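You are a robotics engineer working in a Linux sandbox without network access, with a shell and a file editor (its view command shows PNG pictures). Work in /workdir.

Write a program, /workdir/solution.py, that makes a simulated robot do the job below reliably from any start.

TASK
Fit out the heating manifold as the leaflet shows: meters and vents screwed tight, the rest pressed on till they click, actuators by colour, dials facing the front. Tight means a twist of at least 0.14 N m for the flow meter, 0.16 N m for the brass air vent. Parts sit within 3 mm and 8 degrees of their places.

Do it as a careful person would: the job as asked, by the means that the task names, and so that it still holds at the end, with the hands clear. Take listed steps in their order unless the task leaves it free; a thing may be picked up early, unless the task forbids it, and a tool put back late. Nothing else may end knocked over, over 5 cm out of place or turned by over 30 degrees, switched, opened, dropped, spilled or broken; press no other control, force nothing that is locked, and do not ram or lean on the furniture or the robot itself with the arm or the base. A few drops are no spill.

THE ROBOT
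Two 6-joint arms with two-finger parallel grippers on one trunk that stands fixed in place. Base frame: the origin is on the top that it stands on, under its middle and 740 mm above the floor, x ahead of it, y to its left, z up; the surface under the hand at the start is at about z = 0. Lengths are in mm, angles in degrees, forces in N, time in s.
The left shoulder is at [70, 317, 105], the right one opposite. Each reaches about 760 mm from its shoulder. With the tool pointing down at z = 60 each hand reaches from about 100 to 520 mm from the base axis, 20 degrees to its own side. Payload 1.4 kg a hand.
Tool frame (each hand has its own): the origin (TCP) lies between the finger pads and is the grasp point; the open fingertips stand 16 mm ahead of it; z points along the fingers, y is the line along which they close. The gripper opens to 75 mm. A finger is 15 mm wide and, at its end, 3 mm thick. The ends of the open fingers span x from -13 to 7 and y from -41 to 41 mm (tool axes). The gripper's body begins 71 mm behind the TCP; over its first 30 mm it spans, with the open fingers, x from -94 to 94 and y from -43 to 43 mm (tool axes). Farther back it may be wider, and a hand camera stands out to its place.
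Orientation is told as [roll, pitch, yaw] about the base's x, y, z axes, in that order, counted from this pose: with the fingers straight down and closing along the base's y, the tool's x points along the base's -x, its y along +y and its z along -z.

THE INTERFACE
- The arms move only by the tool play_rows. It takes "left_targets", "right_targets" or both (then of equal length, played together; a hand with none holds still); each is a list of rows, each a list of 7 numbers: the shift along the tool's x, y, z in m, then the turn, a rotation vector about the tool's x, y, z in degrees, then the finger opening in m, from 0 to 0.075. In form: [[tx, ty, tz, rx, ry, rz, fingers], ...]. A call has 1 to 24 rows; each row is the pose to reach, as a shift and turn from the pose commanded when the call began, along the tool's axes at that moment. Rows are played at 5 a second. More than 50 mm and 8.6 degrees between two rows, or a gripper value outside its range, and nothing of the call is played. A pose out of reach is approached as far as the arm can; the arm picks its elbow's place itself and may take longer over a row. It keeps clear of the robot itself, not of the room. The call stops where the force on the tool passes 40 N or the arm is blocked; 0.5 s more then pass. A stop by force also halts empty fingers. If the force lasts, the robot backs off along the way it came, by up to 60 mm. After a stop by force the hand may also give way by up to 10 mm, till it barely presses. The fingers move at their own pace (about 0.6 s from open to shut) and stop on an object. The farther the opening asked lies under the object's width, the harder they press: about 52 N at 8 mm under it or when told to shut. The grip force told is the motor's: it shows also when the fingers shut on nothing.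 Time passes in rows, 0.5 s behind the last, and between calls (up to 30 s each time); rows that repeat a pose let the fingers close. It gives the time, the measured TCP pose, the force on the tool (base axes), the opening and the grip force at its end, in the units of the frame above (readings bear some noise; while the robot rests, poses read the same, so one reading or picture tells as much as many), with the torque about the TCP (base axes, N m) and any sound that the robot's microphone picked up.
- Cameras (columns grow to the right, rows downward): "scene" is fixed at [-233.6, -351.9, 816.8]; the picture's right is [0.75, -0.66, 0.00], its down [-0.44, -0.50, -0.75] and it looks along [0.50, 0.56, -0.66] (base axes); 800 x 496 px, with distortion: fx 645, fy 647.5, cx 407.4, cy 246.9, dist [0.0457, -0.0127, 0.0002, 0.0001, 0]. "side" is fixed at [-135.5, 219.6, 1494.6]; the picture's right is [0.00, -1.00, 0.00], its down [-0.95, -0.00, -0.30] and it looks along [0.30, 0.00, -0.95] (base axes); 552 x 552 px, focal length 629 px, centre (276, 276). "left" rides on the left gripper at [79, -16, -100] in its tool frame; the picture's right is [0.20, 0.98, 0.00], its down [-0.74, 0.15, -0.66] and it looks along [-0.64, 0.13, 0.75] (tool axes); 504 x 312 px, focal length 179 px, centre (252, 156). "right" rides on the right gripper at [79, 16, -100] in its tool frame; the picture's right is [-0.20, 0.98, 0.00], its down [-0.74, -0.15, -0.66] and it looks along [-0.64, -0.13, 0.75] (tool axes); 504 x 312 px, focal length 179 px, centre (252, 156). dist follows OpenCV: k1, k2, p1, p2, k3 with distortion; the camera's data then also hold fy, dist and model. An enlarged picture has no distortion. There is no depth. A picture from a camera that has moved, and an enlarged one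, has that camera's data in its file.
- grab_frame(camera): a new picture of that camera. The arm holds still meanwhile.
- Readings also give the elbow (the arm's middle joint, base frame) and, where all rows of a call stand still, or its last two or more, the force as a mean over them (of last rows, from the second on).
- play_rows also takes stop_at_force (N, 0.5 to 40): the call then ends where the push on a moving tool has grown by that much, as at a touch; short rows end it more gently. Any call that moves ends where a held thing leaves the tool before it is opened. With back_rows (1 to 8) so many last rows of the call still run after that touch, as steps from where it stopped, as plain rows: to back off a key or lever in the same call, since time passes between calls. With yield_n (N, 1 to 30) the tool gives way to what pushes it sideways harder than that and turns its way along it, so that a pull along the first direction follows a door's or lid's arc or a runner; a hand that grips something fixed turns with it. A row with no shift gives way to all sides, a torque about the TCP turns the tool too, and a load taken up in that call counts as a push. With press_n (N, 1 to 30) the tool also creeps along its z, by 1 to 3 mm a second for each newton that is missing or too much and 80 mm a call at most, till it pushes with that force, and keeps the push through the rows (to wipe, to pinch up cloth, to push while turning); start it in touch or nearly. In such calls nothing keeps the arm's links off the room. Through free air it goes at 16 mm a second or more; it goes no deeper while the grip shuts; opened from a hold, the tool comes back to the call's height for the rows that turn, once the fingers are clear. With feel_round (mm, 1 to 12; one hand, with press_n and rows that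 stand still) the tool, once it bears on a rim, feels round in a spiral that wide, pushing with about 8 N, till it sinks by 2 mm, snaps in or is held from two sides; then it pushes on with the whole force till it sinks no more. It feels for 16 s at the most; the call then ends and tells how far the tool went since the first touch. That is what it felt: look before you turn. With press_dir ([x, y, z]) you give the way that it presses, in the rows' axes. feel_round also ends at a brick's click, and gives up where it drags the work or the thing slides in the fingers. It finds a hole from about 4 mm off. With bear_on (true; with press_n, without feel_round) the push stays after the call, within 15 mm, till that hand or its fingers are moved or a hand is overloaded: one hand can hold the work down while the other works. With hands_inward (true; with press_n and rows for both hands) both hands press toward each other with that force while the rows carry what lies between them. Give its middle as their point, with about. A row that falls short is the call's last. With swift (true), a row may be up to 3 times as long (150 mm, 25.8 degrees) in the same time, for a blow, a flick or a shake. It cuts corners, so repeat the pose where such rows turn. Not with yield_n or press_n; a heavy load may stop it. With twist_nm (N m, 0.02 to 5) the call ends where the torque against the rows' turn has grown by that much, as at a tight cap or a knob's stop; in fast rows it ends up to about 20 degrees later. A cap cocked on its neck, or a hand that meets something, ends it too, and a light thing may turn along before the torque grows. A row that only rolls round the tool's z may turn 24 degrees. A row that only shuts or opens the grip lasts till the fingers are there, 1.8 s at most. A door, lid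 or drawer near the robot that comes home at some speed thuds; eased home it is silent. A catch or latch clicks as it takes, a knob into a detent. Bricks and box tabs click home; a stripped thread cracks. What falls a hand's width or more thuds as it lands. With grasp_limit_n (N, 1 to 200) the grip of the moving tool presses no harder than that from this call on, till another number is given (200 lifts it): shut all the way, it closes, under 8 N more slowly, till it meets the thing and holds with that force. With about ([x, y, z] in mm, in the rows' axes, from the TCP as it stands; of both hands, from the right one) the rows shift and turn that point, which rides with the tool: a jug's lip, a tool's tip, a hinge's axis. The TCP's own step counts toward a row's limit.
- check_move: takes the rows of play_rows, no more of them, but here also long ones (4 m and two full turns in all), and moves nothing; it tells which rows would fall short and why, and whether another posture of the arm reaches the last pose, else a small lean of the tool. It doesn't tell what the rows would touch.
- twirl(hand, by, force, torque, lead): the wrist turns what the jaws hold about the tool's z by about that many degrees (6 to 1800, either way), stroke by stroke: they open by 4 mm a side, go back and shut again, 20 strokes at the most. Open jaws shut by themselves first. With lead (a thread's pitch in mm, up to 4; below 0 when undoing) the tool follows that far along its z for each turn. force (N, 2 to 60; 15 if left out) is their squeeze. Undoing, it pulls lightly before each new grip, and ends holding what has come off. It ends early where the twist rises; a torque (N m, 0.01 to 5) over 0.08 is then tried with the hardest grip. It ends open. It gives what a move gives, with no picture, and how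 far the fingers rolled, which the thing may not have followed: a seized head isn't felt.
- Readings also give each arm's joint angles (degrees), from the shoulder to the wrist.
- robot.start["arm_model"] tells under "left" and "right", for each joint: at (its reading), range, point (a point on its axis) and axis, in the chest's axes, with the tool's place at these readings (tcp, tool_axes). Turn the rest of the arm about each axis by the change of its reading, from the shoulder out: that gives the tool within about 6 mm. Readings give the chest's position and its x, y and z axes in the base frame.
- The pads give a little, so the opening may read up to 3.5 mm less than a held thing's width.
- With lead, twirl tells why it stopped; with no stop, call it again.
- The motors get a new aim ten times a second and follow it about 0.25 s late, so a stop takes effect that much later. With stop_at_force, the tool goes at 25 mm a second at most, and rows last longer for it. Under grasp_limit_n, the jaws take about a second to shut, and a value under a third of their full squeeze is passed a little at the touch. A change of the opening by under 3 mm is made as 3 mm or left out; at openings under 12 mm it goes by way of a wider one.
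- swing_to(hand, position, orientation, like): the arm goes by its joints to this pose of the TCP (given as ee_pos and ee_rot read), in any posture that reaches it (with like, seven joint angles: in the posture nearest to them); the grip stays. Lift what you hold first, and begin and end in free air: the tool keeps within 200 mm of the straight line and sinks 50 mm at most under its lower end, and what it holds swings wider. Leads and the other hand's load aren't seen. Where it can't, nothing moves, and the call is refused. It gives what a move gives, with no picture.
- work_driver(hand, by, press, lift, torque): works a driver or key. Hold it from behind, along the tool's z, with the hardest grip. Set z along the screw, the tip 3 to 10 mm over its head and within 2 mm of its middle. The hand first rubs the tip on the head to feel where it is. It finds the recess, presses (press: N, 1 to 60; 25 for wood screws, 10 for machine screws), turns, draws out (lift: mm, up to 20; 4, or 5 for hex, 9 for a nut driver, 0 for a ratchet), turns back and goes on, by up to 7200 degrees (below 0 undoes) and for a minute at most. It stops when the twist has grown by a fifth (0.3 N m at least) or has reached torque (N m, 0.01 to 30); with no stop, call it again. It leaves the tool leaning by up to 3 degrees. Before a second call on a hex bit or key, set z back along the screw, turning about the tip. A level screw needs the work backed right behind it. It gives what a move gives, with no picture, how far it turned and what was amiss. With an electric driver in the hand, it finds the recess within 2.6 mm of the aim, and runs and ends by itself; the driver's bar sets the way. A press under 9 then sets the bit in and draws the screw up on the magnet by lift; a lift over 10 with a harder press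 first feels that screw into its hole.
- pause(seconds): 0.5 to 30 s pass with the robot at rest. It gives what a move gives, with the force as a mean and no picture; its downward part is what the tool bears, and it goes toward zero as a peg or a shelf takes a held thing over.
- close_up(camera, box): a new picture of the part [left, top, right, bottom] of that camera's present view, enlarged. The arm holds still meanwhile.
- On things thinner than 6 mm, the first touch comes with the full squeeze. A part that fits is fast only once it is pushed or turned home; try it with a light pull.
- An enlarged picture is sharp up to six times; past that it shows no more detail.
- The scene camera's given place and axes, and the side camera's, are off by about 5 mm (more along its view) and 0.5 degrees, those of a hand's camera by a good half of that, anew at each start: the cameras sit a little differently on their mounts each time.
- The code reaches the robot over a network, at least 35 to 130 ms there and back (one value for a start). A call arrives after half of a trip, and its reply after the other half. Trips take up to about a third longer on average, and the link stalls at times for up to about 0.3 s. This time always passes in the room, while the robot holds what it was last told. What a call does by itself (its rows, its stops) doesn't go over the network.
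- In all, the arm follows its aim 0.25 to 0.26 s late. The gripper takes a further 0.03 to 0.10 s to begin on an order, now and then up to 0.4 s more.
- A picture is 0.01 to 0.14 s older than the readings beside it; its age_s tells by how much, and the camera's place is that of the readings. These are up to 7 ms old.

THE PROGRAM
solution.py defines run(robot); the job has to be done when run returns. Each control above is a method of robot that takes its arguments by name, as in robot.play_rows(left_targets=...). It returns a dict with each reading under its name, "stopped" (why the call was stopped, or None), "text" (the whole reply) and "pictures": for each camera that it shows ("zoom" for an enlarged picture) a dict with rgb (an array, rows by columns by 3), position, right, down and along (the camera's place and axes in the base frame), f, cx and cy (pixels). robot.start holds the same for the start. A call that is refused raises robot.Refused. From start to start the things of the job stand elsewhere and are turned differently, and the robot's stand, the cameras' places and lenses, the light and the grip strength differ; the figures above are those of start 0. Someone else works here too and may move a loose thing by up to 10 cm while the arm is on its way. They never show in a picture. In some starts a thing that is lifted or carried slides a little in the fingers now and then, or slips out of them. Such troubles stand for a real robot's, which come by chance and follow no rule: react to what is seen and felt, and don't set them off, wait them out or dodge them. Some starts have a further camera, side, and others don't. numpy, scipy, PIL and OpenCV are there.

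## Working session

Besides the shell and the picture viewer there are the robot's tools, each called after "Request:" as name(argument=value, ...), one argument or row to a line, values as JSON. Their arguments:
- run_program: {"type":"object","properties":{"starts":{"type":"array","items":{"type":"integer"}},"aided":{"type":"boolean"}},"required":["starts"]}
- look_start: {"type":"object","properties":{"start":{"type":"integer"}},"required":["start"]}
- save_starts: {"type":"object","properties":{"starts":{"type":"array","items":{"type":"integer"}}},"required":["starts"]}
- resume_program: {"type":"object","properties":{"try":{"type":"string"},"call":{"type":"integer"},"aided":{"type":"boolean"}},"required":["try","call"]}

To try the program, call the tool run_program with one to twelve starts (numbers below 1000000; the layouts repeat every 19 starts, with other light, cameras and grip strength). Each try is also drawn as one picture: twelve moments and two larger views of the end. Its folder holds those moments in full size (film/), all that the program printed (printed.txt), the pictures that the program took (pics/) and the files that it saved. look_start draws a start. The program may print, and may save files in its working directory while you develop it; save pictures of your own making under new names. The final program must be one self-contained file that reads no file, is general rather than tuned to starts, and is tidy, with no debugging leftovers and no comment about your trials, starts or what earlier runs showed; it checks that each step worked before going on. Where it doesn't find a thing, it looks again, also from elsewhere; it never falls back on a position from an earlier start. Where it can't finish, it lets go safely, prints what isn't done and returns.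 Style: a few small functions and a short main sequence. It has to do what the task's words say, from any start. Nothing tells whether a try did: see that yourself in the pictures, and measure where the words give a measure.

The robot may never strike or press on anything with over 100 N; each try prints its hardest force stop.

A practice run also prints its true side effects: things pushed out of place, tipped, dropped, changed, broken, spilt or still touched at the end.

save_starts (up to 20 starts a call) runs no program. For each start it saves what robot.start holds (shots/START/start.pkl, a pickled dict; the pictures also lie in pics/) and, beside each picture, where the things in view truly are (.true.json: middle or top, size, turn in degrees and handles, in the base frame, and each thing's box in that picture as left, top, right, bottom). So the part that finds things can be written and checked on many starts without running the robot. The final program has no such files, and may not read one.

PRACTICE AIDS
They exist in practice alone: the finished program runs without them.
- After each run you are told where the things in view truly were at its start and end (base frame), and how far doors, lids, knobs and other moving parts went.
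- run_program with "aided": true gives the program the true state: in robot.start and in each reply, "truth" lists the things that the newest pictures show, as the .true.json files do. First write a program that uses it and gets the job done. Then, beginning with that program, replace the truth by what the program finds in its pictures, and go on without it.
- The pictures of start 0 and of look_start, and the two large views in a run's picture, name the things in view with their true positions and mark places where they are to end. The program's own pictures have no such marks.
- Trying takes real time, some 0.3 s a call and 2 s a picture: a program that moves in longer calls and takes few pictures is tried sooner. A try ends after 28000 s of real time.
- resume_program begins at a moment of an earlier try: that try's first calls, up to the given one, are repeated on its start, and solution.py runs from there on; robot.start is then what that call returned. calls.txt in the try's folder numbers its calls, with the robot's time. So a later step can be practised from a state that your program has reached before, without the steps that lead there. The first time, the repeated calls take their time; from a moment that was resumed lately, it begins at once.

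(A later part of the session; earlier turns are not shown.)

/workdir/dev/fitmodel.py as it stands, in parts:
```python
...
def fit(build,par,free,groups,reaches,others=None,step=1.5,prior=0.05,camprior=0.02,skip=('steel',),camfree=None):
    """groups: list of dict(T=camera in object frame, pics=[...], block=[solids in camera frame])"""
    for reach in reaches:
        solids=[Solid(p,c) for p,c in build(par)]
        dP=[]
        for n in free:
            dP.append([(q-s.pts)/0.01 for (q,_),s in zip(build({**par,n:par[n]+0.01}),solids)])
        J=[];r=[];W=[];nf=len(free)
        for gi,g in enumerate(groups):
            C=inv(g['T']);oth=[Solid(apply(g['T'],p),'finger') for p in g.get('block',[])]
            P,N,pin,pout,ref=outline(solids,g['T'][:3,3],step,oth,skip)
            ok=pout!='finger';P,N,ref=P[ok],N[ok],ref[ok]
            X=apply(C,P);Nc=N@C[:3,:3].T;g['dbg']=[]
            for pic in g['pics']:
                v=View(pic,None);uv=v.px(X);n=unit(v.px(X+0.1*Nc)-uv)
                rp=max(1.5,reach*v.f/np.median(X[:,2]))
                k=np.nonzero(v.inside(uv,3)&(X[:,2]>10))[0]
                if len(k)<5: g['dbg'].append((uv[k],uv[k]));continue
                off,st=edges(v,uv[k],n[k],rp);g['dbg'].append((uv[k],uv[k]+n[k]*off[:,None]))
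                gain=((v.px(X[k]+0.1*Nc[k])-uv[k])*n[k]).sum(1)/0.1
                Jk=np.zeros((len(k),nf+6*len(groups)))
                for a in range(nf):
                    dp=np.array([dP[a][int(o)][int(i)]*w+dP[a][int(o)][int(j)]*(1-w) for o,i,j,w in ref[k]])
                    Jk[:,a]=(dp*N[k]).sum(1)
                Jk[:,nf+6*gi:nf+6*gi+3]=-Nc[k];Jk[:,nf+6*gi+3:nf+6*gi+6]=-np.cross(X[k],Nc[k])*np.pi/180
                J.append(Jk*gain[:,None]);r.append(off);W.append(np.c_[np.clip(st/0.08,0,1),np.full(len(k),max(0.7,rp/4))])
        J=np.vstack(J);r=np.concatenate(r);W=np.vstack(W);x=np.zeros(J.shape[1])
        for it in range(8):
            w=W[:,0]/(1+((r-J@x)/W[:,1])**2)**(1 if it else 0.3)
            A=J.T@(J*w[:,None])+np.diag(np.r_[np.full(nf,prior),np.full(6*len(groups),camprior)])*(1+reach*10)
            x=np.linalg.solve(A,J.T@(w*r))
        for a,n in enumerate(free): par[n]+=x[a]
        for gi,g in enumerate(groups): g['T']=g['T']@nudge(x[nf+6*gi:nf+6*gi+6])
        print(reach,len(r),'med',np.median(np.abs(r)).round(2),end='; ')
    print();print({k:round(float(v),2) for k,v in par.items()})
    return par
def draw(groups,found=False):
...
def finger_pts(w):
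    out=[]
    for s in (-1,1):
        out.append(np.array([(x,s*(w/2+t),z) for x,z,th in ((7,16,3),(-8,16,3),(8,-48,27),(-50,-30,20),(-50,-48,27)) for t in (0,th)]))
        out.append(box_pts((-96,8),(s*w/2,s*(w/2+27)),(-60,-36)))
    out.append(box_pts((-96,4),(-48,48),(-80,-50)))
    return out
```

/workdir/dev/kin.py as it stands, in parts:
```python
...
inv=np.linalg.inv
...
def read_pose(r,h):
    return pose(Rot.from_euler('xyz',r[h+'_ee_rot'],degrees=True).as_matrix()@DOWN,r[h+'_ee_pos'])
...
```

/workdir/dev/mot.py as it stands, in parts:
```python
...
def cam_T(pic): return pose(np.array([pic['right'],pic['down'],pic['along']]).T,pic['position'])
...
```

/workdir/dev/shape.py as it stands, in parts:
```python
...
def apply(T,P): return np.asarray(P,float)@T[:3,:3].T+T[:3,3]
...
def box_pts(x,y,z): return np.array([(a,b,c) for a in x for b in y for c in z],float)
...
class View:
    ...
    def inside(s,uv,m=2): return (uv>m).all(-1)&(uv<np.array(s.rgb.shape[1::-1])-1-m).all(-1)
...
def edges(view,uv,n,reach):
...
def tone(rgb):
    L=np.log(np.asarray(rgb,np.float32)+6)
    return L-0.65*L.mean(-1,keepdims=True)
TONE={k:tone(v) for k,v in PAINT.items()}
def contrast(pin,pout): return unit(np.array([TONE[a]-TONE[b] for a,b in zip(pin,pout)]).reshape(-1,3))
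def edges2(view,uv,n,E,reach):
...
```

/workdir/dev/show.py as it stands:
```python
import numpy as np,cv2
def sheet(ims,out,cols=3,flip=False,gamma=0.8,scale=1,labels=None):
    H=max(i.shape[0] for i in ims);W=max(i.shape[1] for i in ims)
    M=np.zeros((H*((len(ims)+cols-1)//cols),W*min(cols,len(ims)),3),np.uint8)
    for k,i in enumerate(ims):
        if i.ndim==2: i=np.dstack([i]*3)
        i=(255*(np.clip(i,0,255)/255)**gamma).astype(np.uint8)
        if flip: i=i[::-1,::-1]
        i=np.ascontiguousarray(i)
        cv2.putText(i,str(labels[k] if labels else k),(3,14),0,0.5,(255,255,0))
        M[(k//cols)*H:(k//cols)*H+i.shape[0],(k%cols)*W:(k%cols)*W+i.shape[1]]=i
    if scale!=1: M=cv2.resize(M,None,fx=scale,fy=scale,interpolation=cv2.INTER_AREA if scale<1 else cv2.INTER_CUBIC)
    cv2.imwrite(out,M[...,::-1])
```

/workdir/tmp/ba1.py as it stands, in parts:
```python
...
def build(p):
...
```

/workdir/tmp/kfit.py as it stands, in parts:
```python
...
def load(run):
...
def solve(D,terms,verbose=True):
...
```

```bash
cd /workdir && python3 - <<'EOF'
s=open('dev/fitmodel.py').read()
s=s.replace("dP.append([(q-s.pts)/0.01 for (q,_),s in zip(build({**par,n:par[n]+0.01}),solids)])","dP.append(np.vstack([(q-s.pts)/0.01 for (q,_),s in zip(build({**par,n:par[n]+0.01}),solids)]))")
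s=s.replace("J=[];r=[];W=[];nf=len(free)","J=[];r=[];W=[];nf=len(free);base=np.r_[0,np.cumsum([len(s.pts) for s in solids])];dP=np.array(dP).reshape(nf,base[-1],3)")
s=s.replace("ok=pout!='finger';P,N,ref=P[ok],N[ok],ref[ok]","ok=pout!='finger';P,N,ref,E=P[ok],N[ok],ref[ok],contrast(pin[ok],pout[ok])")
s=s.replace("off,st=edges(v,uv[k],n[k],rp)","off,st=edges2(v,uv[k],n[k],E[k],rp)")
a=s.index("                Jk=np.zeros");b=s.index("        for a,n in enumerate(free): par[n]")
s=s[:a]+"""                o,i,j=ref[k,:3].astype(int).T;w=ref[k,3:]
                Jp=((dP[:,base[o]+i]*w+dP[:,base[o]+j]*(1-w))*N[k]).sum(2).T
                Jk=np.c_[Jp,-Nc[k],-np.cross(X[k],Nc[k])*np.pi/180]*gain[:,None]
                J.append((np.r_[np.arange(nf),nf+6*gi+np.arange(6)],Jk.astype(np.float32),off,np.clip(st/0.08,0,1),max(0.7,rp/4)));r.append(off)
        r=np.concatenate(r);x=np.zeros(nf+6*len(groups))
        for it in range(6):
            A=np.diag(np.r_[np.full(nf,prior),np.full(6*len(groups),camprior)])*(1.+reach*10);b=np.zeros(len(x))
            for idx,Jk,off,w0,sc in J:
                w=w0/(1+((off-Jk@x[idx])/sc)**2)**(1 if it else 0.3)
                A[np.ix_(idx,idx)]+=Jk.T@(Jk*w[:,None]);b[idx]+=Jk.T@(w*off)
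            x=np.linalg.solve(A,b)
        for gi,g in enumerate(groups): g['info']=A[nf+6*gi:,nf+6*gi:][:6,:6]
"""+s[b:]
s=s.replace("rp=max(1.5,reach*v.f/np.median(X[:,2]))\n                k=np.nonzero(v.inside(uv,3)&(X[:,2]>10))[0]\n                if len(k)<5: g['dbg'].append((uv[k],uv[k]));continue","k=np.nonzero(v.inside(uv,3)&(X[:,2]>10))[0]\n                if len(k)<5: g['dbg'].append((uv[k],uv[k]));continue\n                rp=max(1.5,reach*v.f/np.median(X[k,2]))")
open('dev/fitmodel.py','w').write(s)
EOF
cat > tmp/parts.py <<'EOF'
import sys; sys.path.insert(0,'dev')
from fitmodel import *
PP=dict(c_r=16.5,c_h=22,c_i=13.5,a_sr=18.5,a_sz=10,a_r=21,a_cz=34,a_kz=48,a_kr=17,a_h=52,a_dr=8,a_ir=15,
 m_tr=9.5,m_tz=10,m_fr=12.5,m_fz=11.5,m_hr=12.5,m_hz=20,m_kr=11.5,m_kz=34,m_gr=9.3,m_gz=68,m_h=70,
 v_tr=8,v_tz=9,v_nr=10,v_nz=17,v_b0=21,v_r=16,v_cz=47,v_cr=17,v_c1=54,v_c2=56,v_pr=4.5,v_h=65,
 h_w=9,h_z=13,h_t2=8,h_z2=17,h_t=3.3,h_a0=4,h_a1=15,h_x1=27,h_z1=7,h_x2=30,h_zz=14,h_x3=26,h_x4=19,h_top=23,h_i=4.5,
 d_r=20,d_c=51,d_t=7.5,d_ch=2,d_sr=3.5,d_sz=20,d_fr=7,d_fz=23,d_nr=4.5,d_off=0)
AY=np.array([[1,0,0],[0,0,1],[0,1,0.]])
def part(kind,p,col='red'):
    g=type('P',(),p);L=lathe_pts
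    if kind=='collar': return [(L([(g.c_r-.6,0),(g.c_r,.6),(g.c_r,g.c_h-.6),(g.c_r-.6,g.c_h)]),'red'),(L([(g.c_i,-.02),(g.c_i,g.c_h+.02)]),'darkred')]
    if kind=='actuator': return [(L([(g.a_sr,0),(g.a_sr,g.a_sz)]),'white'),(L([(g.a_r-1,g.a_sz-1),(g.a_r,g.a_sz),(g.a_r,g.a_cz)]),'white'),(L([(g.a_r,g.a_cz),(g.a_r,g.a_kz),(g.a_kr,g.a_h-.5)]),col),(L([(g.a_dr,g.a_h-1),(g.a_dr,g.a_h)]),'white'),(L([(g.a_ir,-.02),(g.a_ir,1)]),'shade')]
    if kind=='meter': return [(L([(g.m_tr,0),(g.m_tr,g.m_tz)]),'brass'),(L([(g.m_fr,g.m_tz),(g.m_fr,g.m_fz)]),'brass'),(L([(g.m_hr,g.m_fz),(g.m_hr,g.m_hz)]),'brass'),(L([(g.m_kr,g.m_hz),(g.m_kr,g.m_kz)]),'dark'),(L([(g.m_gr,g.m_kz),(g.m_gr,g.m_gz),(g.m_gr-2,g.m_h)]),'white')]
    if kind=='vent': return [(L([(g.v_tr,0),(g.v_tr,g.v_tz)]),'brass'),(L([(g.v_nr,g.v_tz),(g.v_nr,g.v_nz)]),'brass'),(L([(g.v_r-4,g.v_nz),(g.v_r,g.v_b0),(g.v_r,g.v_cz)]),'brass'),(L([(g.v_cr,g.v_cz),(g.v_cr,g.v_c1),(g.v_cr-2,g.v_c2)]),'brass'),(L([(g.v_pr,g.v_c2),(g.v_pr,g.v_h-1),(g.v_pr-1,g.v_h)]),'dark')]
    if kind=='handle':
        S=[(box_pts((-g.h_w,g.h_w),(-g.h_w,g.h_w),(0,g.h_z)),col),(box_pts((-g.h_w,g.h_w),(-g.h_t2,g.h_t2),(g.h_z,g.h_z2)),col),(L([(g.h_i,-.02),(g.h_i,1)]),'darkred')]
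        for s in(-1,1): S.append((np.array([(s*x,y,z) for x,z in((g.h_w,g.h_a0),(g.h_w,g.h_a1),(g.h_x1,g.h_z1),(g.h_x2,g.h_zz),(g.h_x3,g.h_top),(g.h_x4,g.h_top)) for y in(-g.h_t,g.h_t)]),col))
        return S
    if kind=='dial': return [(L([(g.d_r,-g.d_t),(g.d_r,g.d_t-g.d_ch),(g.d_r-g.d_ch,g.d_t)],(0,0,g.d_c),AY),'white'),(L([(g.d_sr,0),(g.d_sr,g.d_sz)],(0,g.d_off,0)),'white'),(L([(g.d_fr,g.d_sz),(g.d_fr,g.d_fz)],(0,g.d_off,0)),'white'),(L([(g.d_nr,g.d_fz),(g.d_nr,33)],(0,g.d_off,0)),'white')]
import shape
for k,v in dict(darkred=(60,14,14),shade=(110,110,110),rack=(140,95,55)).items(): shape.TONE[k]=tone(v)
EOF
cat > tmp/ba2.py <<'EOF'
import sys,pickle; sys.path.insert(0,'dev');sys.path.insert(0,'tmp')
from mot import *
from parts import *
import ba1
np.set_printoptions(precision=2,suppress=True,linewidth=200)
par,_=pickle.load(open('tmp/ba1.pkl','rb'));par.update(mr=12.5,ur=10,uz=34)
out=pickle.load(open('runs/008_start0/out.pkl','rb'));res=pickle.load(open('tmp/008_start0.pkl','rb'))
groups=[]
for o,r in zip(out,res):
    H=inv(cam_T(o['pics'][0]))@read_pose(o['r'],o['h'])
    groups.append(dict(T=r['Ct'],pics=o['pics'][1:],block=[apply(H,p) for p in finger_pts(75)]))
fit(ba1.build,par,[k for k in par if k not in('mz','y0','y1')],groups,[2,1.5,1.5,1,1,0.7,0.5,0.5],prior=2,camprior=0.01,step=2.5)
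pickle.dump((par,[g['T'] for g in groups]),open('tmp/ba2.pkl','wb'))
for r,g in zip(res,groups): r['Ct']=g['T'];r['info']=g['info']
pickle.dump(res,open('tmp/008_start0.pkl','wb'))
ims=draw(groups);sheet(ims[::14][:12],'tmp/a.png',3,True)
EOF
time python3 tmp/ba2.py
```

```text
2 118218 med 0.67; 1.5 118022 med 0.54; 1.5 118620 med 0.54; 1 118929 med 0.5; 1 119524 med 0.5; 0.7 119668 med 0.5; 0.5 119694 med 0.5; 0.5 119808 med 0.5; 
{'dx': 89.64, 'dz': 40.27, 'w': 19.1, 'zt': 95.74, 'y0': -157.0, 'y1': 157.0, 'mr': 12.55, 'mz': 106.0, 'mh': 9.53, 'yv': -140.94, 'vr': 11.76, 'vz': 106.17, 'vh': 7.58, 'yd': 136.82, 'dr': 7.39, 'dzz': 121.29, 'dh': 3.37, 'yh': 196.65, 'hz': 113.23, 'hs': 2.89, 'hb': 7.56, 'hbz': 103.24, 'ar': 14.55, 'az': 113.55, 'ahex': 17.96, 'ahz': 101.11, 'lz': 77.63, 'lw': 20.2, 'lh': 10.96, 'lry': 130.9, 'lrw': 22.02, 'lrh': 8.13, 'nr': 20.07, 'n0': 159.68, 'n1': 172.41, 'n2': 221.3, 'n3': 232.39, 'br': 17.57, 'b0': 182.97, 'b1': 210.6, 'b2r': 14.26, 'er': 20.35, 'e0': -172.55, 'e1': -160.99, 'ur': 12.81, 'uz': 34.68, 'zc': 76.83}
real	0m14.591s
user	0m17.250s
sys	0m0.320s
```

View /workdir/tmp/a.png

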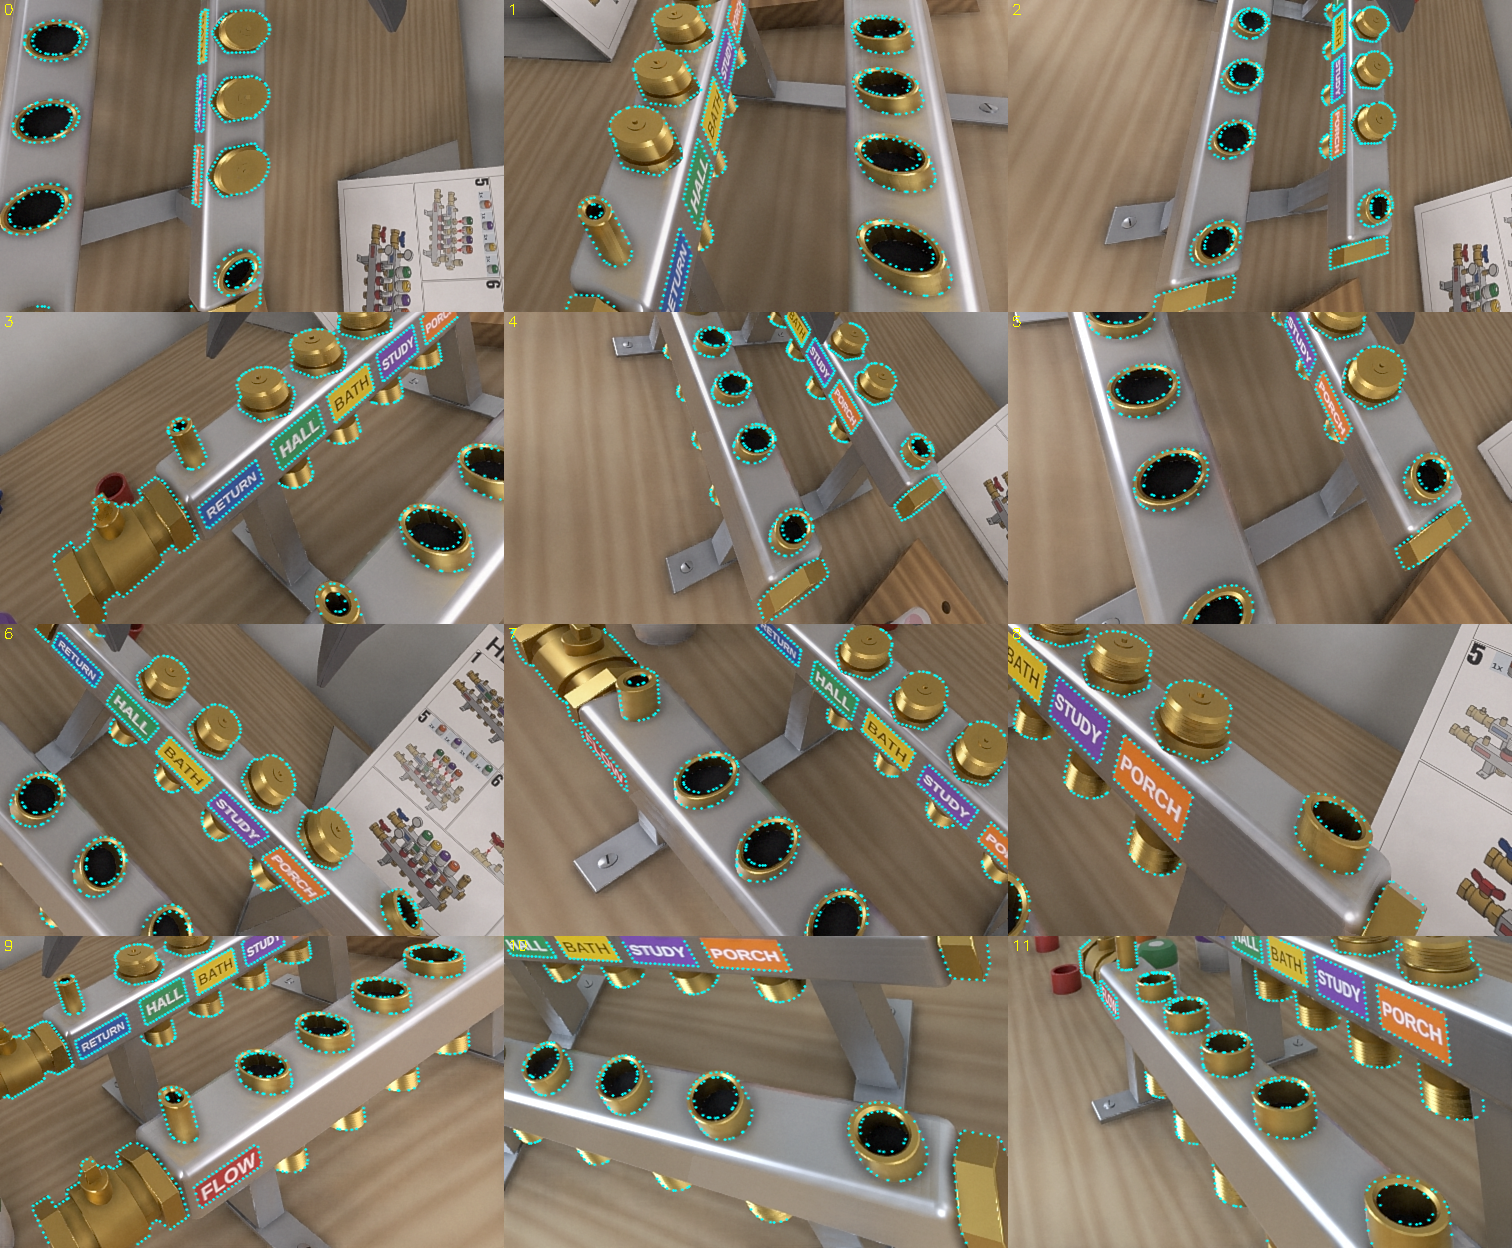

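```bash
cd /workdir; ls; ls dev tmp runs; wc -l dev/*.py tmp/*.py; cat dev/kin.py
```

```text
dev
pics
runs
shots
solution.py
start0
tmp
dev:
__pycache__
fitmodel.py
gen_poses.py
kin.py
mont.py
mot.py
shape.py
show.py

runs:
002_start0
003_start16
004_start0
005_start5
006_start0
007_start0
007_start19
008_start0
008_start19

tmp:
008_start0.pkl
008_start19.pkl
a.png
b.png
ba0.py
ba1.pkl
ba1.py
ba2.pkl
ba2.py
cams0.pkl
g1.py
k0.py
k1.py
kfit.py
parts.py
poses.pkl
scenes0.png
scenes1.png
scenes2.png
sides0.png
sides1.png
trk.py
   59 dev/fitmodel.py
   35 dev/gen_poses.py
   45 dev/kin.py
   13 dev/mont.py
   59 dev/mot.py
  132 dev/shape.py
   13 dev/show.py
   33 tmp/ba0.py
   39 tmp/ba1.py
   16 tmp/ba2.py
   17 tmp/g1.py
   22 tmp/k0.py
   19 tmp/k1.py
   49 tmp/kfit.py
   21 tmp/parts.py
   28 tmp/trk.py
  600 total
import numpy as np
from scipy.spatial.transform import Rotation as Rot
UP=np.array([0,0,1.])
DOWN=np.diag([-1.,1,-1])
def rot(axis,deg): 
    a=np.asarray(axis,float); return Rot.from_rotvec(a/np.linalg.norm(a)*np.radians(deg)).as_matrix()
from math import sin,cos,radians
def rx(d): c,s=cos(radians(d)),sin(radians(d)); return np.array([[1,0,0],[0,c,-s],[0,s,c]])
def ry(d): c,s=cos(radians(d)),sin(radians(d)); return np.array([[c,0,s],[0,1,0],[-s,0,c]])
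def rz(d): c,s=cos(radians(d)),sin(radians(d)); return np.array([[c,-s,0],[s,c,0],[0,0,1]])
def pose(R=np.eye(3),p=(0,0,0)):
    T=np.eye(4);T[:3,:3]=R;T[:3,3]=p;return T
inv=np.linalg.inv
LO=np.array([-148,-88,2,-88,2,-118.]);HI=np.array([173,118,175,88,178,118.])
SIDE={'left':-1,'right':1}
def fk(h,q,frames=False):
    s=SIDE[h]
    T1=pose(rz(s*q[0]),(60,-300*s,105))
    T2=T1@pose(ry(q[1]),(20,0,0))
    T3=T2@pose(ry(q[2]-90),(0,0,264))
    T4=T3@pose(ry(q[3]-90),(245,0,60))
    T5=T4@pose(rx(-s*(q[4]-90)),(0,0,-74))
    T6=T5@pose(rz(-s*q[5]))
    T=T6@pose(DOWN,(-44,0,-166.3))
    return [T1,T2,T3,T4,T5,T6,T] if frames else T
def ik(h,T):
    s=SIDE[h]
    W=(T@[-44,0,-166.3,1])[:3]-(60,-300*s,105)
    a=np.degrees(np.arctan2(W[1],W[0]))
    M=rz(-a)@T[:3,:3]@DOWN
    p,r,y=Rot.from_matrix(M).as_euler('YXZ',degrees=True)
    u=np.hypot(W[0],W[1])-20+74*np.sin(np.radians(p)); v=W[2]+74*np.cos(np.radians(p))
    d=np.hypot(u,v); L=np.hypot(245,60)
    c=(d*d-264**2-L*L)/(2*264*L)
    if abs(c)>1: return None
    e=np.arccos(c)
    q2=np.degrees(np.arctan2(u,v)-np.arctan2(L*np.sin(e),264+L*np.cos(e)))
    q3=np.degrees(e+np.arctan2(60,245))
    return np.array([s*a,q2,q3,p+180-q2-q3,90-s*r,-s*y])
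def margin(h,T):
    q=ik(h,T)
    return -99 if q is None else min((q-LO).min(),(HI-q).min())
def read_pose(r,h):
    return pose(Rot.from_euler('xyz',r[h+'_ee_rot'],degrees=True).as_matrix()@DOWN,r[h+'_ee_pos'])
def read_q(r,h): return np.delete(np.array(r[h+'_joint angles'],float),2)
```

```bash
cd /workdir; cat dev/mot.py; cat dev/shape.py
```

```text
from kin import *
import pickle
LOG=[]
class Arm:
    def __init__(s,robot,h):
        s.robot=robot;s.h=h;s.r=robot.start;s.cmd=read_pose(s.r,h);s.grip=75
    def sync(s):
        T=s.cmd
        e=Rot.from_matrix(T[:3,:3]@DOWN).as_euler('xyz',degrees=True)
        s.r=s.robot.swing_to(hand=s.h,position=T[:3,3].tolist(),orientation=e.tolist()); return s.r
    def play(s,Ts,grip=None,**kw):
        if grip is not None: s.grip=grip
        for i in range(0,len(Ts),24):
            rows=[]
            for T in Ts[i:i+24]:
                D=inv(s.cmd)@T
                rows.append([*(D[:3,3]/1000),*Rot.from_matrix(D[:3,:3]).as_rotvec(degrees=True),s.grip/1000])
            s.r=s.robot.play_rows(**{s.h+'_targets':rows},**kw)
            s.cmd=Ts[i:i+24][-1]
            if s.r['stopped']: print('STOP',s.r['stopped']);break
        return s.r
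    def line(s,T,mm=30,deg=6,hold=0,**kw):
        D=inv(s.cmd)@T;v=Rot.from_matrix(D[:3,:3]).as_rotvec()
        n=int(max(1,np.ceil(max(np.linalg.norm(D[:3,3])/mm,np.degrees(np.linalg.norm(v))/deg))))
        return s.play([s.cmd@pose(Rot.from_rotvec(v*k/n).as_matrix(),D[:3,3]*k/n) for k in range(1,n+1)]+[T]*hold,**kw)
    def joints(s,q,**kw):
        q0=ik(s.h,s.cmd);n=1
        while True:
            Ts=[fk(s.h,q0+(q-q0)*k/n) for k in range(n+1)]
            if all(np.linalg.norm((a-b)[:3,3])<45 and Rot.from_matrix(a[:3,:3].T@b[:3,:3]).magnitude()<np.radians(8) for a,b in zip(Ts,Ts[1:])): break
            n+=1
        return s.play(Ts[1:],**kw)
    def go(s,T,**kw):
        q=ik(s.h,T); assert margin(s.h,T)>0,(q,T)
        return s.joints(q,**kw)
    def err(s):
        T=read_pose(s.r,s.h)
        return (T-s.cmd)[:3,3].round(1),Rot.from_matrix(T[:3,:3]@s.cmd[:3,:3].T).as_rotvec(degrees=True).round(1),(read_q(s.r,s.h)-ik(s.h,s.cmd)).round(1)
def tool(p,azim=0,lean=0,roll=0):
    return pose(rz(azim)@ry(-lean)@rz(roll)@DOWN,p)
def cam_T(pic): return pose(np.array([pic['right'],pic['down'],pic['along']]).T,pic['position'])
def hand_cam(robot,h):
    return inv(read_pose(robot.start,h))@cam_T(robot.start['pictures'][h])
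def zoom(robot,cam,p,size,arm=None):
    pic=robot.start['pictures'][cam]
    C=cam_T(pic) if arm is None else read_pose(arm.r,cam)@hand_cam(robot,cam)
    x=(inv(C)@[*p,1])[:3];H,W=pic['rgb'].shape[:2]
    u=pic['cx']+pic['f']*x[0]/x[2];v=pic['cy']+pic['f']*x[1]/x[2]
    hh=min(H/2,max(size/2*pic['f']/x[2],H/24));hw=hh*W/H
    u=np.clip(u,hw,W-hw);v=np.clip(v,hh,H-hh)
    return robot.close_up(camera=cam,box=[int(u-hw),int(v-hh),int(u+hw),int(v+hh)])
def aim(robot,h,p,dist,azim,elev):
    """tool pose whose camera looks at p from dist, at elev degrees above horizontal, a bit ahead of the fingers"""
    lean=90-elev-41+20
    T=tool([0,0,0],azim,lean)
    c=(T@hand_cam(robot,h))[:3,3]
    d=rz(azim)@[np.cos(np.radians(elev)),0,-np.sin(np.radians(elev))]
    T[:3,3]=np.array(p)-d*dist-c
    return T
from kin import *
import cv2
from scipy.spatial import ConvexHull
def unit(v): return v/np.maximum(np.linalg.norm(v,axis=-1,keepdims=True),1e-9)
def apply(T,P): return np.asarray(P,float)@T[:3,:3].T+T[:3,3]
class Solid:
    def __init__(s,pts,paint):
        s.pts=pts=np.asarray(pts,float);s.paint=paint
        hull=ConvexHull(pts)
        s.planes=hull.equations[np.unique(hull.equations.round(4),axis=0,return_index=True)[1]]
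        s.mid=(pts.min(0)+pts.max(0))/2;s.reach=np.linalg.norm(pts-s.mid,axis=1).max()
        f,k=np.nonzero(hull.neighbors>np.arange(len(hull.neighbors))[:,None])
        n1,n2=hull.equations[f],hull.equations[hull.neighbors[f,k]]
        keep=(n1[:,:3]*n2[:,:3]).sum(1)<0.99999
        s.ia,s.ib=hull.simplices[f,(k+1)%3][keep],hull.simplices[f,(k+2)%3][keep]
        s.n1,s.n2=n1[keep],n2[keep]
def lathe_pts(profile,at=(0,0,0),axis=np.eye(3),sides=32,phase=0):
    a=np.radians(phase)+np.arange(sides)*2*np.pi/sides
    return np.vstack([np.c_[r*np.cos(a),r*np.sin(a),np.full(sides,z)] for r,z in profile])@axis.T+at
def box_pts(x,y,z): return np.array([(a,b,c) for a in x for b in y for c in z],float)
def cast(solids,eye,P):
    """index of the first solid on each ray from eye through P (-1: none), and its distance"""
    D=unit(P-eye);first=np.full(len(P),-1);depth=np.full(len(P),np.inf)
    for i,s in enumerate(solids):
        m=s.mid-eye;along=D@m
        k=np.nonzero((m@m-along**2<s.reach**2)&(along>-s.reach))[0]
        if not len(k): continue
        rate=D[k]@s.planes[:,:3].T
        t=-(s.planes[:,:3]@eye+s.planes[:,3])/np.where(np.abs(rate)<1e-12,1e-12,rate)
        t0=np.where(rate<0,t,0).max(1);t1=np.where(rate>=0,t,np.inf).min(1)
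        hit=(t0<t1)&(t0<depth[k])
        first[k[hit]]=i;depth[k[hit]]=t0[hit]
    return first,depth
def outline(solids,eye,step,others=(),skip=('steel',)):
    rows=[]
    for i,s in enumerate(solids):
        if s.paint in skip: continue
        e=np.r_[eye,1];k=np.nonzero((s.n1@e>0)!=(s.n2@e>0))[0]
        if not len(k): continue
        a,b=s.pts[s.ia[k]],s.pts[s.ib[k]]
        L=np.linalg.norm(np.cross(b-a,unit(a-eye)),axis=1);c=np.cumsum(L)
        u=np.arange(step/2,c[-1],step);j=np.searchsorted(c,u);w=(c[j]-u)/L[j]
        P=a[j]*w[:,None]+b[j]*(1-w[:,None])
        N=unit(np.cross((b-a)[j],P-eye));N*=np.sign(((P-s.mid)*N).sum(1))[:,None]
        rows.append(np.c_[P,N,np.full(len(P),i),s.ia[k][j],s.ib[k][j],w])
    rows=np.vstack(rows);P,N,own=rows[:,:3],rows[:,3:6],rows[:,6].astype(int)
    every=list(solids)+list(others);paints=np.array([s.paint for s in every]+['none'])
    inner=cast(every,eye,P-0.15*N)[0];outer=cast(every,eye,P+0.7*N)[0]
    keep=(inner==own)&(paints[outer]!=paints[own])
    return P[keep],N[keep],paints[own][keep],paints[outer][keep],rows[keep,6:]
class View:
    def __init__(s,pic,T):
        s.rgb=pic['rgb'];s.T=T;s.f=pic['f'];s.c=np.array([pic['cx'],pic['cy']])
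        s.img=cv2.GaussianBlur(s.rgb.astype(np.float32),(0,0),0.8)
    def px(s,X): return X[...,:2]/np.maximum(X[...,2:],1e-3)*s.f+s.c
    def inside(s,uv,m=2): return (uv>m).all(-1)&(uv<np.array(s.rgb.shape[1::-1])-1-m).all(-1)
    def sample(s,uv,img=None):
        uv=(uv-0.5).astype(np.float32)
        return cv2.remap(s.img if img is None else img,uv[...,0],uv[...,1],cv2.INTER_LINEAR,borderMode=cv2.BORDER_REPLICATE)
def edges(view,uv,n,reach):
    t=np.arange(-reach-2,reach+2.1,0.5);side=n[:,::-1]*[1,-1]
    prof=sum(view.sample(uv[:,None]+n[:,None]*t[:,None]+side[:,None]*k) for k in(-1.5,0,1.5))/3
    a,b=prof[:,:-4],prof[:,4:];t=t[2:-2]
    d=(a-b)/((a+b).mean(-1,keepdims=True)+20)
    m=d.mean(-1);g=np.sqrt(((d-m[...,None])**2).sum(-1)+0.15*m**2)
    k=(g*np.exp(-0.5*(t/reach)**2))[:,1:-1].argmax(1)+1;i=np.arange(len(k))
    g0,g1,g2=g[i,k-1],g[i,k],g[i,k+1]
    off=t[k]+0.5*np.clip(0.5*(g0-g2)/np.minimum(g0-2*g1+g2,-1e-6),-1,1)
    return off,g1
PAINT=dict(brass=(150,110,35),wood=(150,120,90),none=(135,118,100),steel=(150,150,150),white=(190,190,190),red=(140,35,35),blue=(25,55,130),green=(35,110,55),purple=(85,45,125),yellow=(200,160,15),orange=(200,95,25),black=(20,18,15),dark=(50,50,52),finger=(55,55,55))
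def tone(rgb):
    L=np.log(np.asarray(rgb,np.float32)+6)
    return L-0.65*L.mean(-1,keepdims=True)
TONE={k:tone(v) for k,v in PAINT.items()}
def contrast(pin,pout): return unit(np.array([TONE[a]-TONE[b] for a,b in zip(pin,pout)]).reshape(-1,3))
def edges2(view,uv,n,E,reach):
    t=np.arange(-reach-1.5,reach+1.6,0.5);side=n[:,::-1]*[1,-1]
    prof=sum(view.sample(uv[:,None]+n[:,None]*t[:,None]+side[:,None]*k) for k in(-1.5,0,1.5))/3
    a,b=prof[:,:-4],prof[:,4:];t=t[2:-2]
    d=(a-b)/((a+b)/2+12+0.15*(a+b).mean(-1,keepdims=True))
    d-=0.65*d.mean(-1,keepdims=True)
    g=(d*E[:,None]).sum(-1)
    k=(g*np.exp(-0.5*(t/reach)**2))[:,1:-1].argmax(1)+1;i=np.arange(len(k))
    g0,g1,g2=g[i,k-1],g[i,k],g[i,k+1]
    off=t[k]+0.5*np.clip(0.5*(g0-g2)/np.minimum(g0-2*g1+g2,-1e-6),-1,1)
    return off,np.maximum(g1,0)
def search(view,solids,T,poses,blur,others=(),step=4):
    """view.T camera in world; T nominal object pose; poses array of hypotheses"""
    eye=apply(inv(T),view.T[:3,3])
    P,N,pin,pout,_=outline(solids,eye,step,others)
    ok=pout!='finger';P,N,E=P[ok],N[ok],contrast(pin[ok],pout[ok])
    dist=np.linalg.norm(P-eye,axis=1,keepdims=True)
    img=tone(cv2.GaussianBlur(view.img,(0,0),max(0.5,blur/1.5)))
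    A=inv(view.T)@poses;out=[]
    for a in np.array_split(A,len(A)//500+1):
        uv=[view.px((P+s*N*blur*dist/view.f)@a[:,:3,:3].transpose(0,2,1)+a[:,None,:3,3]) for s in(-1,1)]
        g=((view.sample(uv[0],img)-view.sample(uv[1],img))*E).sum(-1)
        out.append((np.tanh(g/0.3)*view.inside(uv[0])).sum(1)/len(P))
    return np.concatenate(out)
def nudge(d): return pose(Rot.from_rotvec(d[3:],degrees=True).as_matrix(),d[:3])
def refine(views,solids,T,reaches,prior,blockers=(),step=2,dbg=None):
    """reaches in mm; prior 6 sigmas (object frame)"""
    T0=T
    for reach in reaches:
        J=[];r=[];W=[];cache={}
        if dbg is not None: dbg.clear()
        for v in views:
            key=v.T.tobytes()
            if key not in cache:
                oth=[Solid(apply(inv(T),p),'finger') for p in blockers]
                P,N,pin,pout,_=outline(solids,apply(inv(T),v.T[:3,3]),step,oth)
                ok=pout!='finger';cache[key]=P[ok],N[ok],contrast(pin[ok],pout[ok])
            P,N,E=cache[key];A=inv(v.T)@T
            X=apply(A,P);uv=v.px(X);k=v.inside(uv,3)&(X[:,2]>10)
            if k.sum()<5:
                if dbg is not None: dbg.append((uv[k],uv[k]))
                continue
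            P,N,E,X,uv=P[k],N[k],E[k],X[k],uv[k]
            n=(v.px(apply(A,P+0.1*N))-uv)/0.1;gain=np.linalg.norm(n,axis=1);n/=gain[:,None]
            rp=max(1.5,reach*np.median(gain))
            off,st=edges2(v,uv,n,E,rp)
            if dbg is not None: dbg.append((uv,uv+n*off[:,None]))
            J.append(np.c_[N,np.cross(P,N)*np.pi/180]*gain[:,None]);r.append(off)
            W.append(np.c_[np.clip(st/0.08,0,1),np.full(len(off),max(0.7,rp/4))])
        J=np.vstack(J);r=np.concatenate(r);W=np.vstack(W);x=np.zeros(6)
        D=inv(T)@T0;x0=np.r_[D[:3,3],Rot.from_matrix(D[:3,:3]).as_rotvec(degrees=True)]
        Pi=np.diag(1/np.square(prior))
        for it in range(6):
            w=W[:,0]/(1+((r-J@x)/W[:,1])**2)**(1 if it else 0.3)/W[:,1]**2*0.1
            info=J.T@(J*w[:,None]);x=np.linalg.solve(info+Pi,J.T@(w*r)+Pi@x0)
        T=T@nudge(x)
    return T,info,np.mean((np.abs(r-J@x)<1.2)*(W[:,0]>0.6))
```

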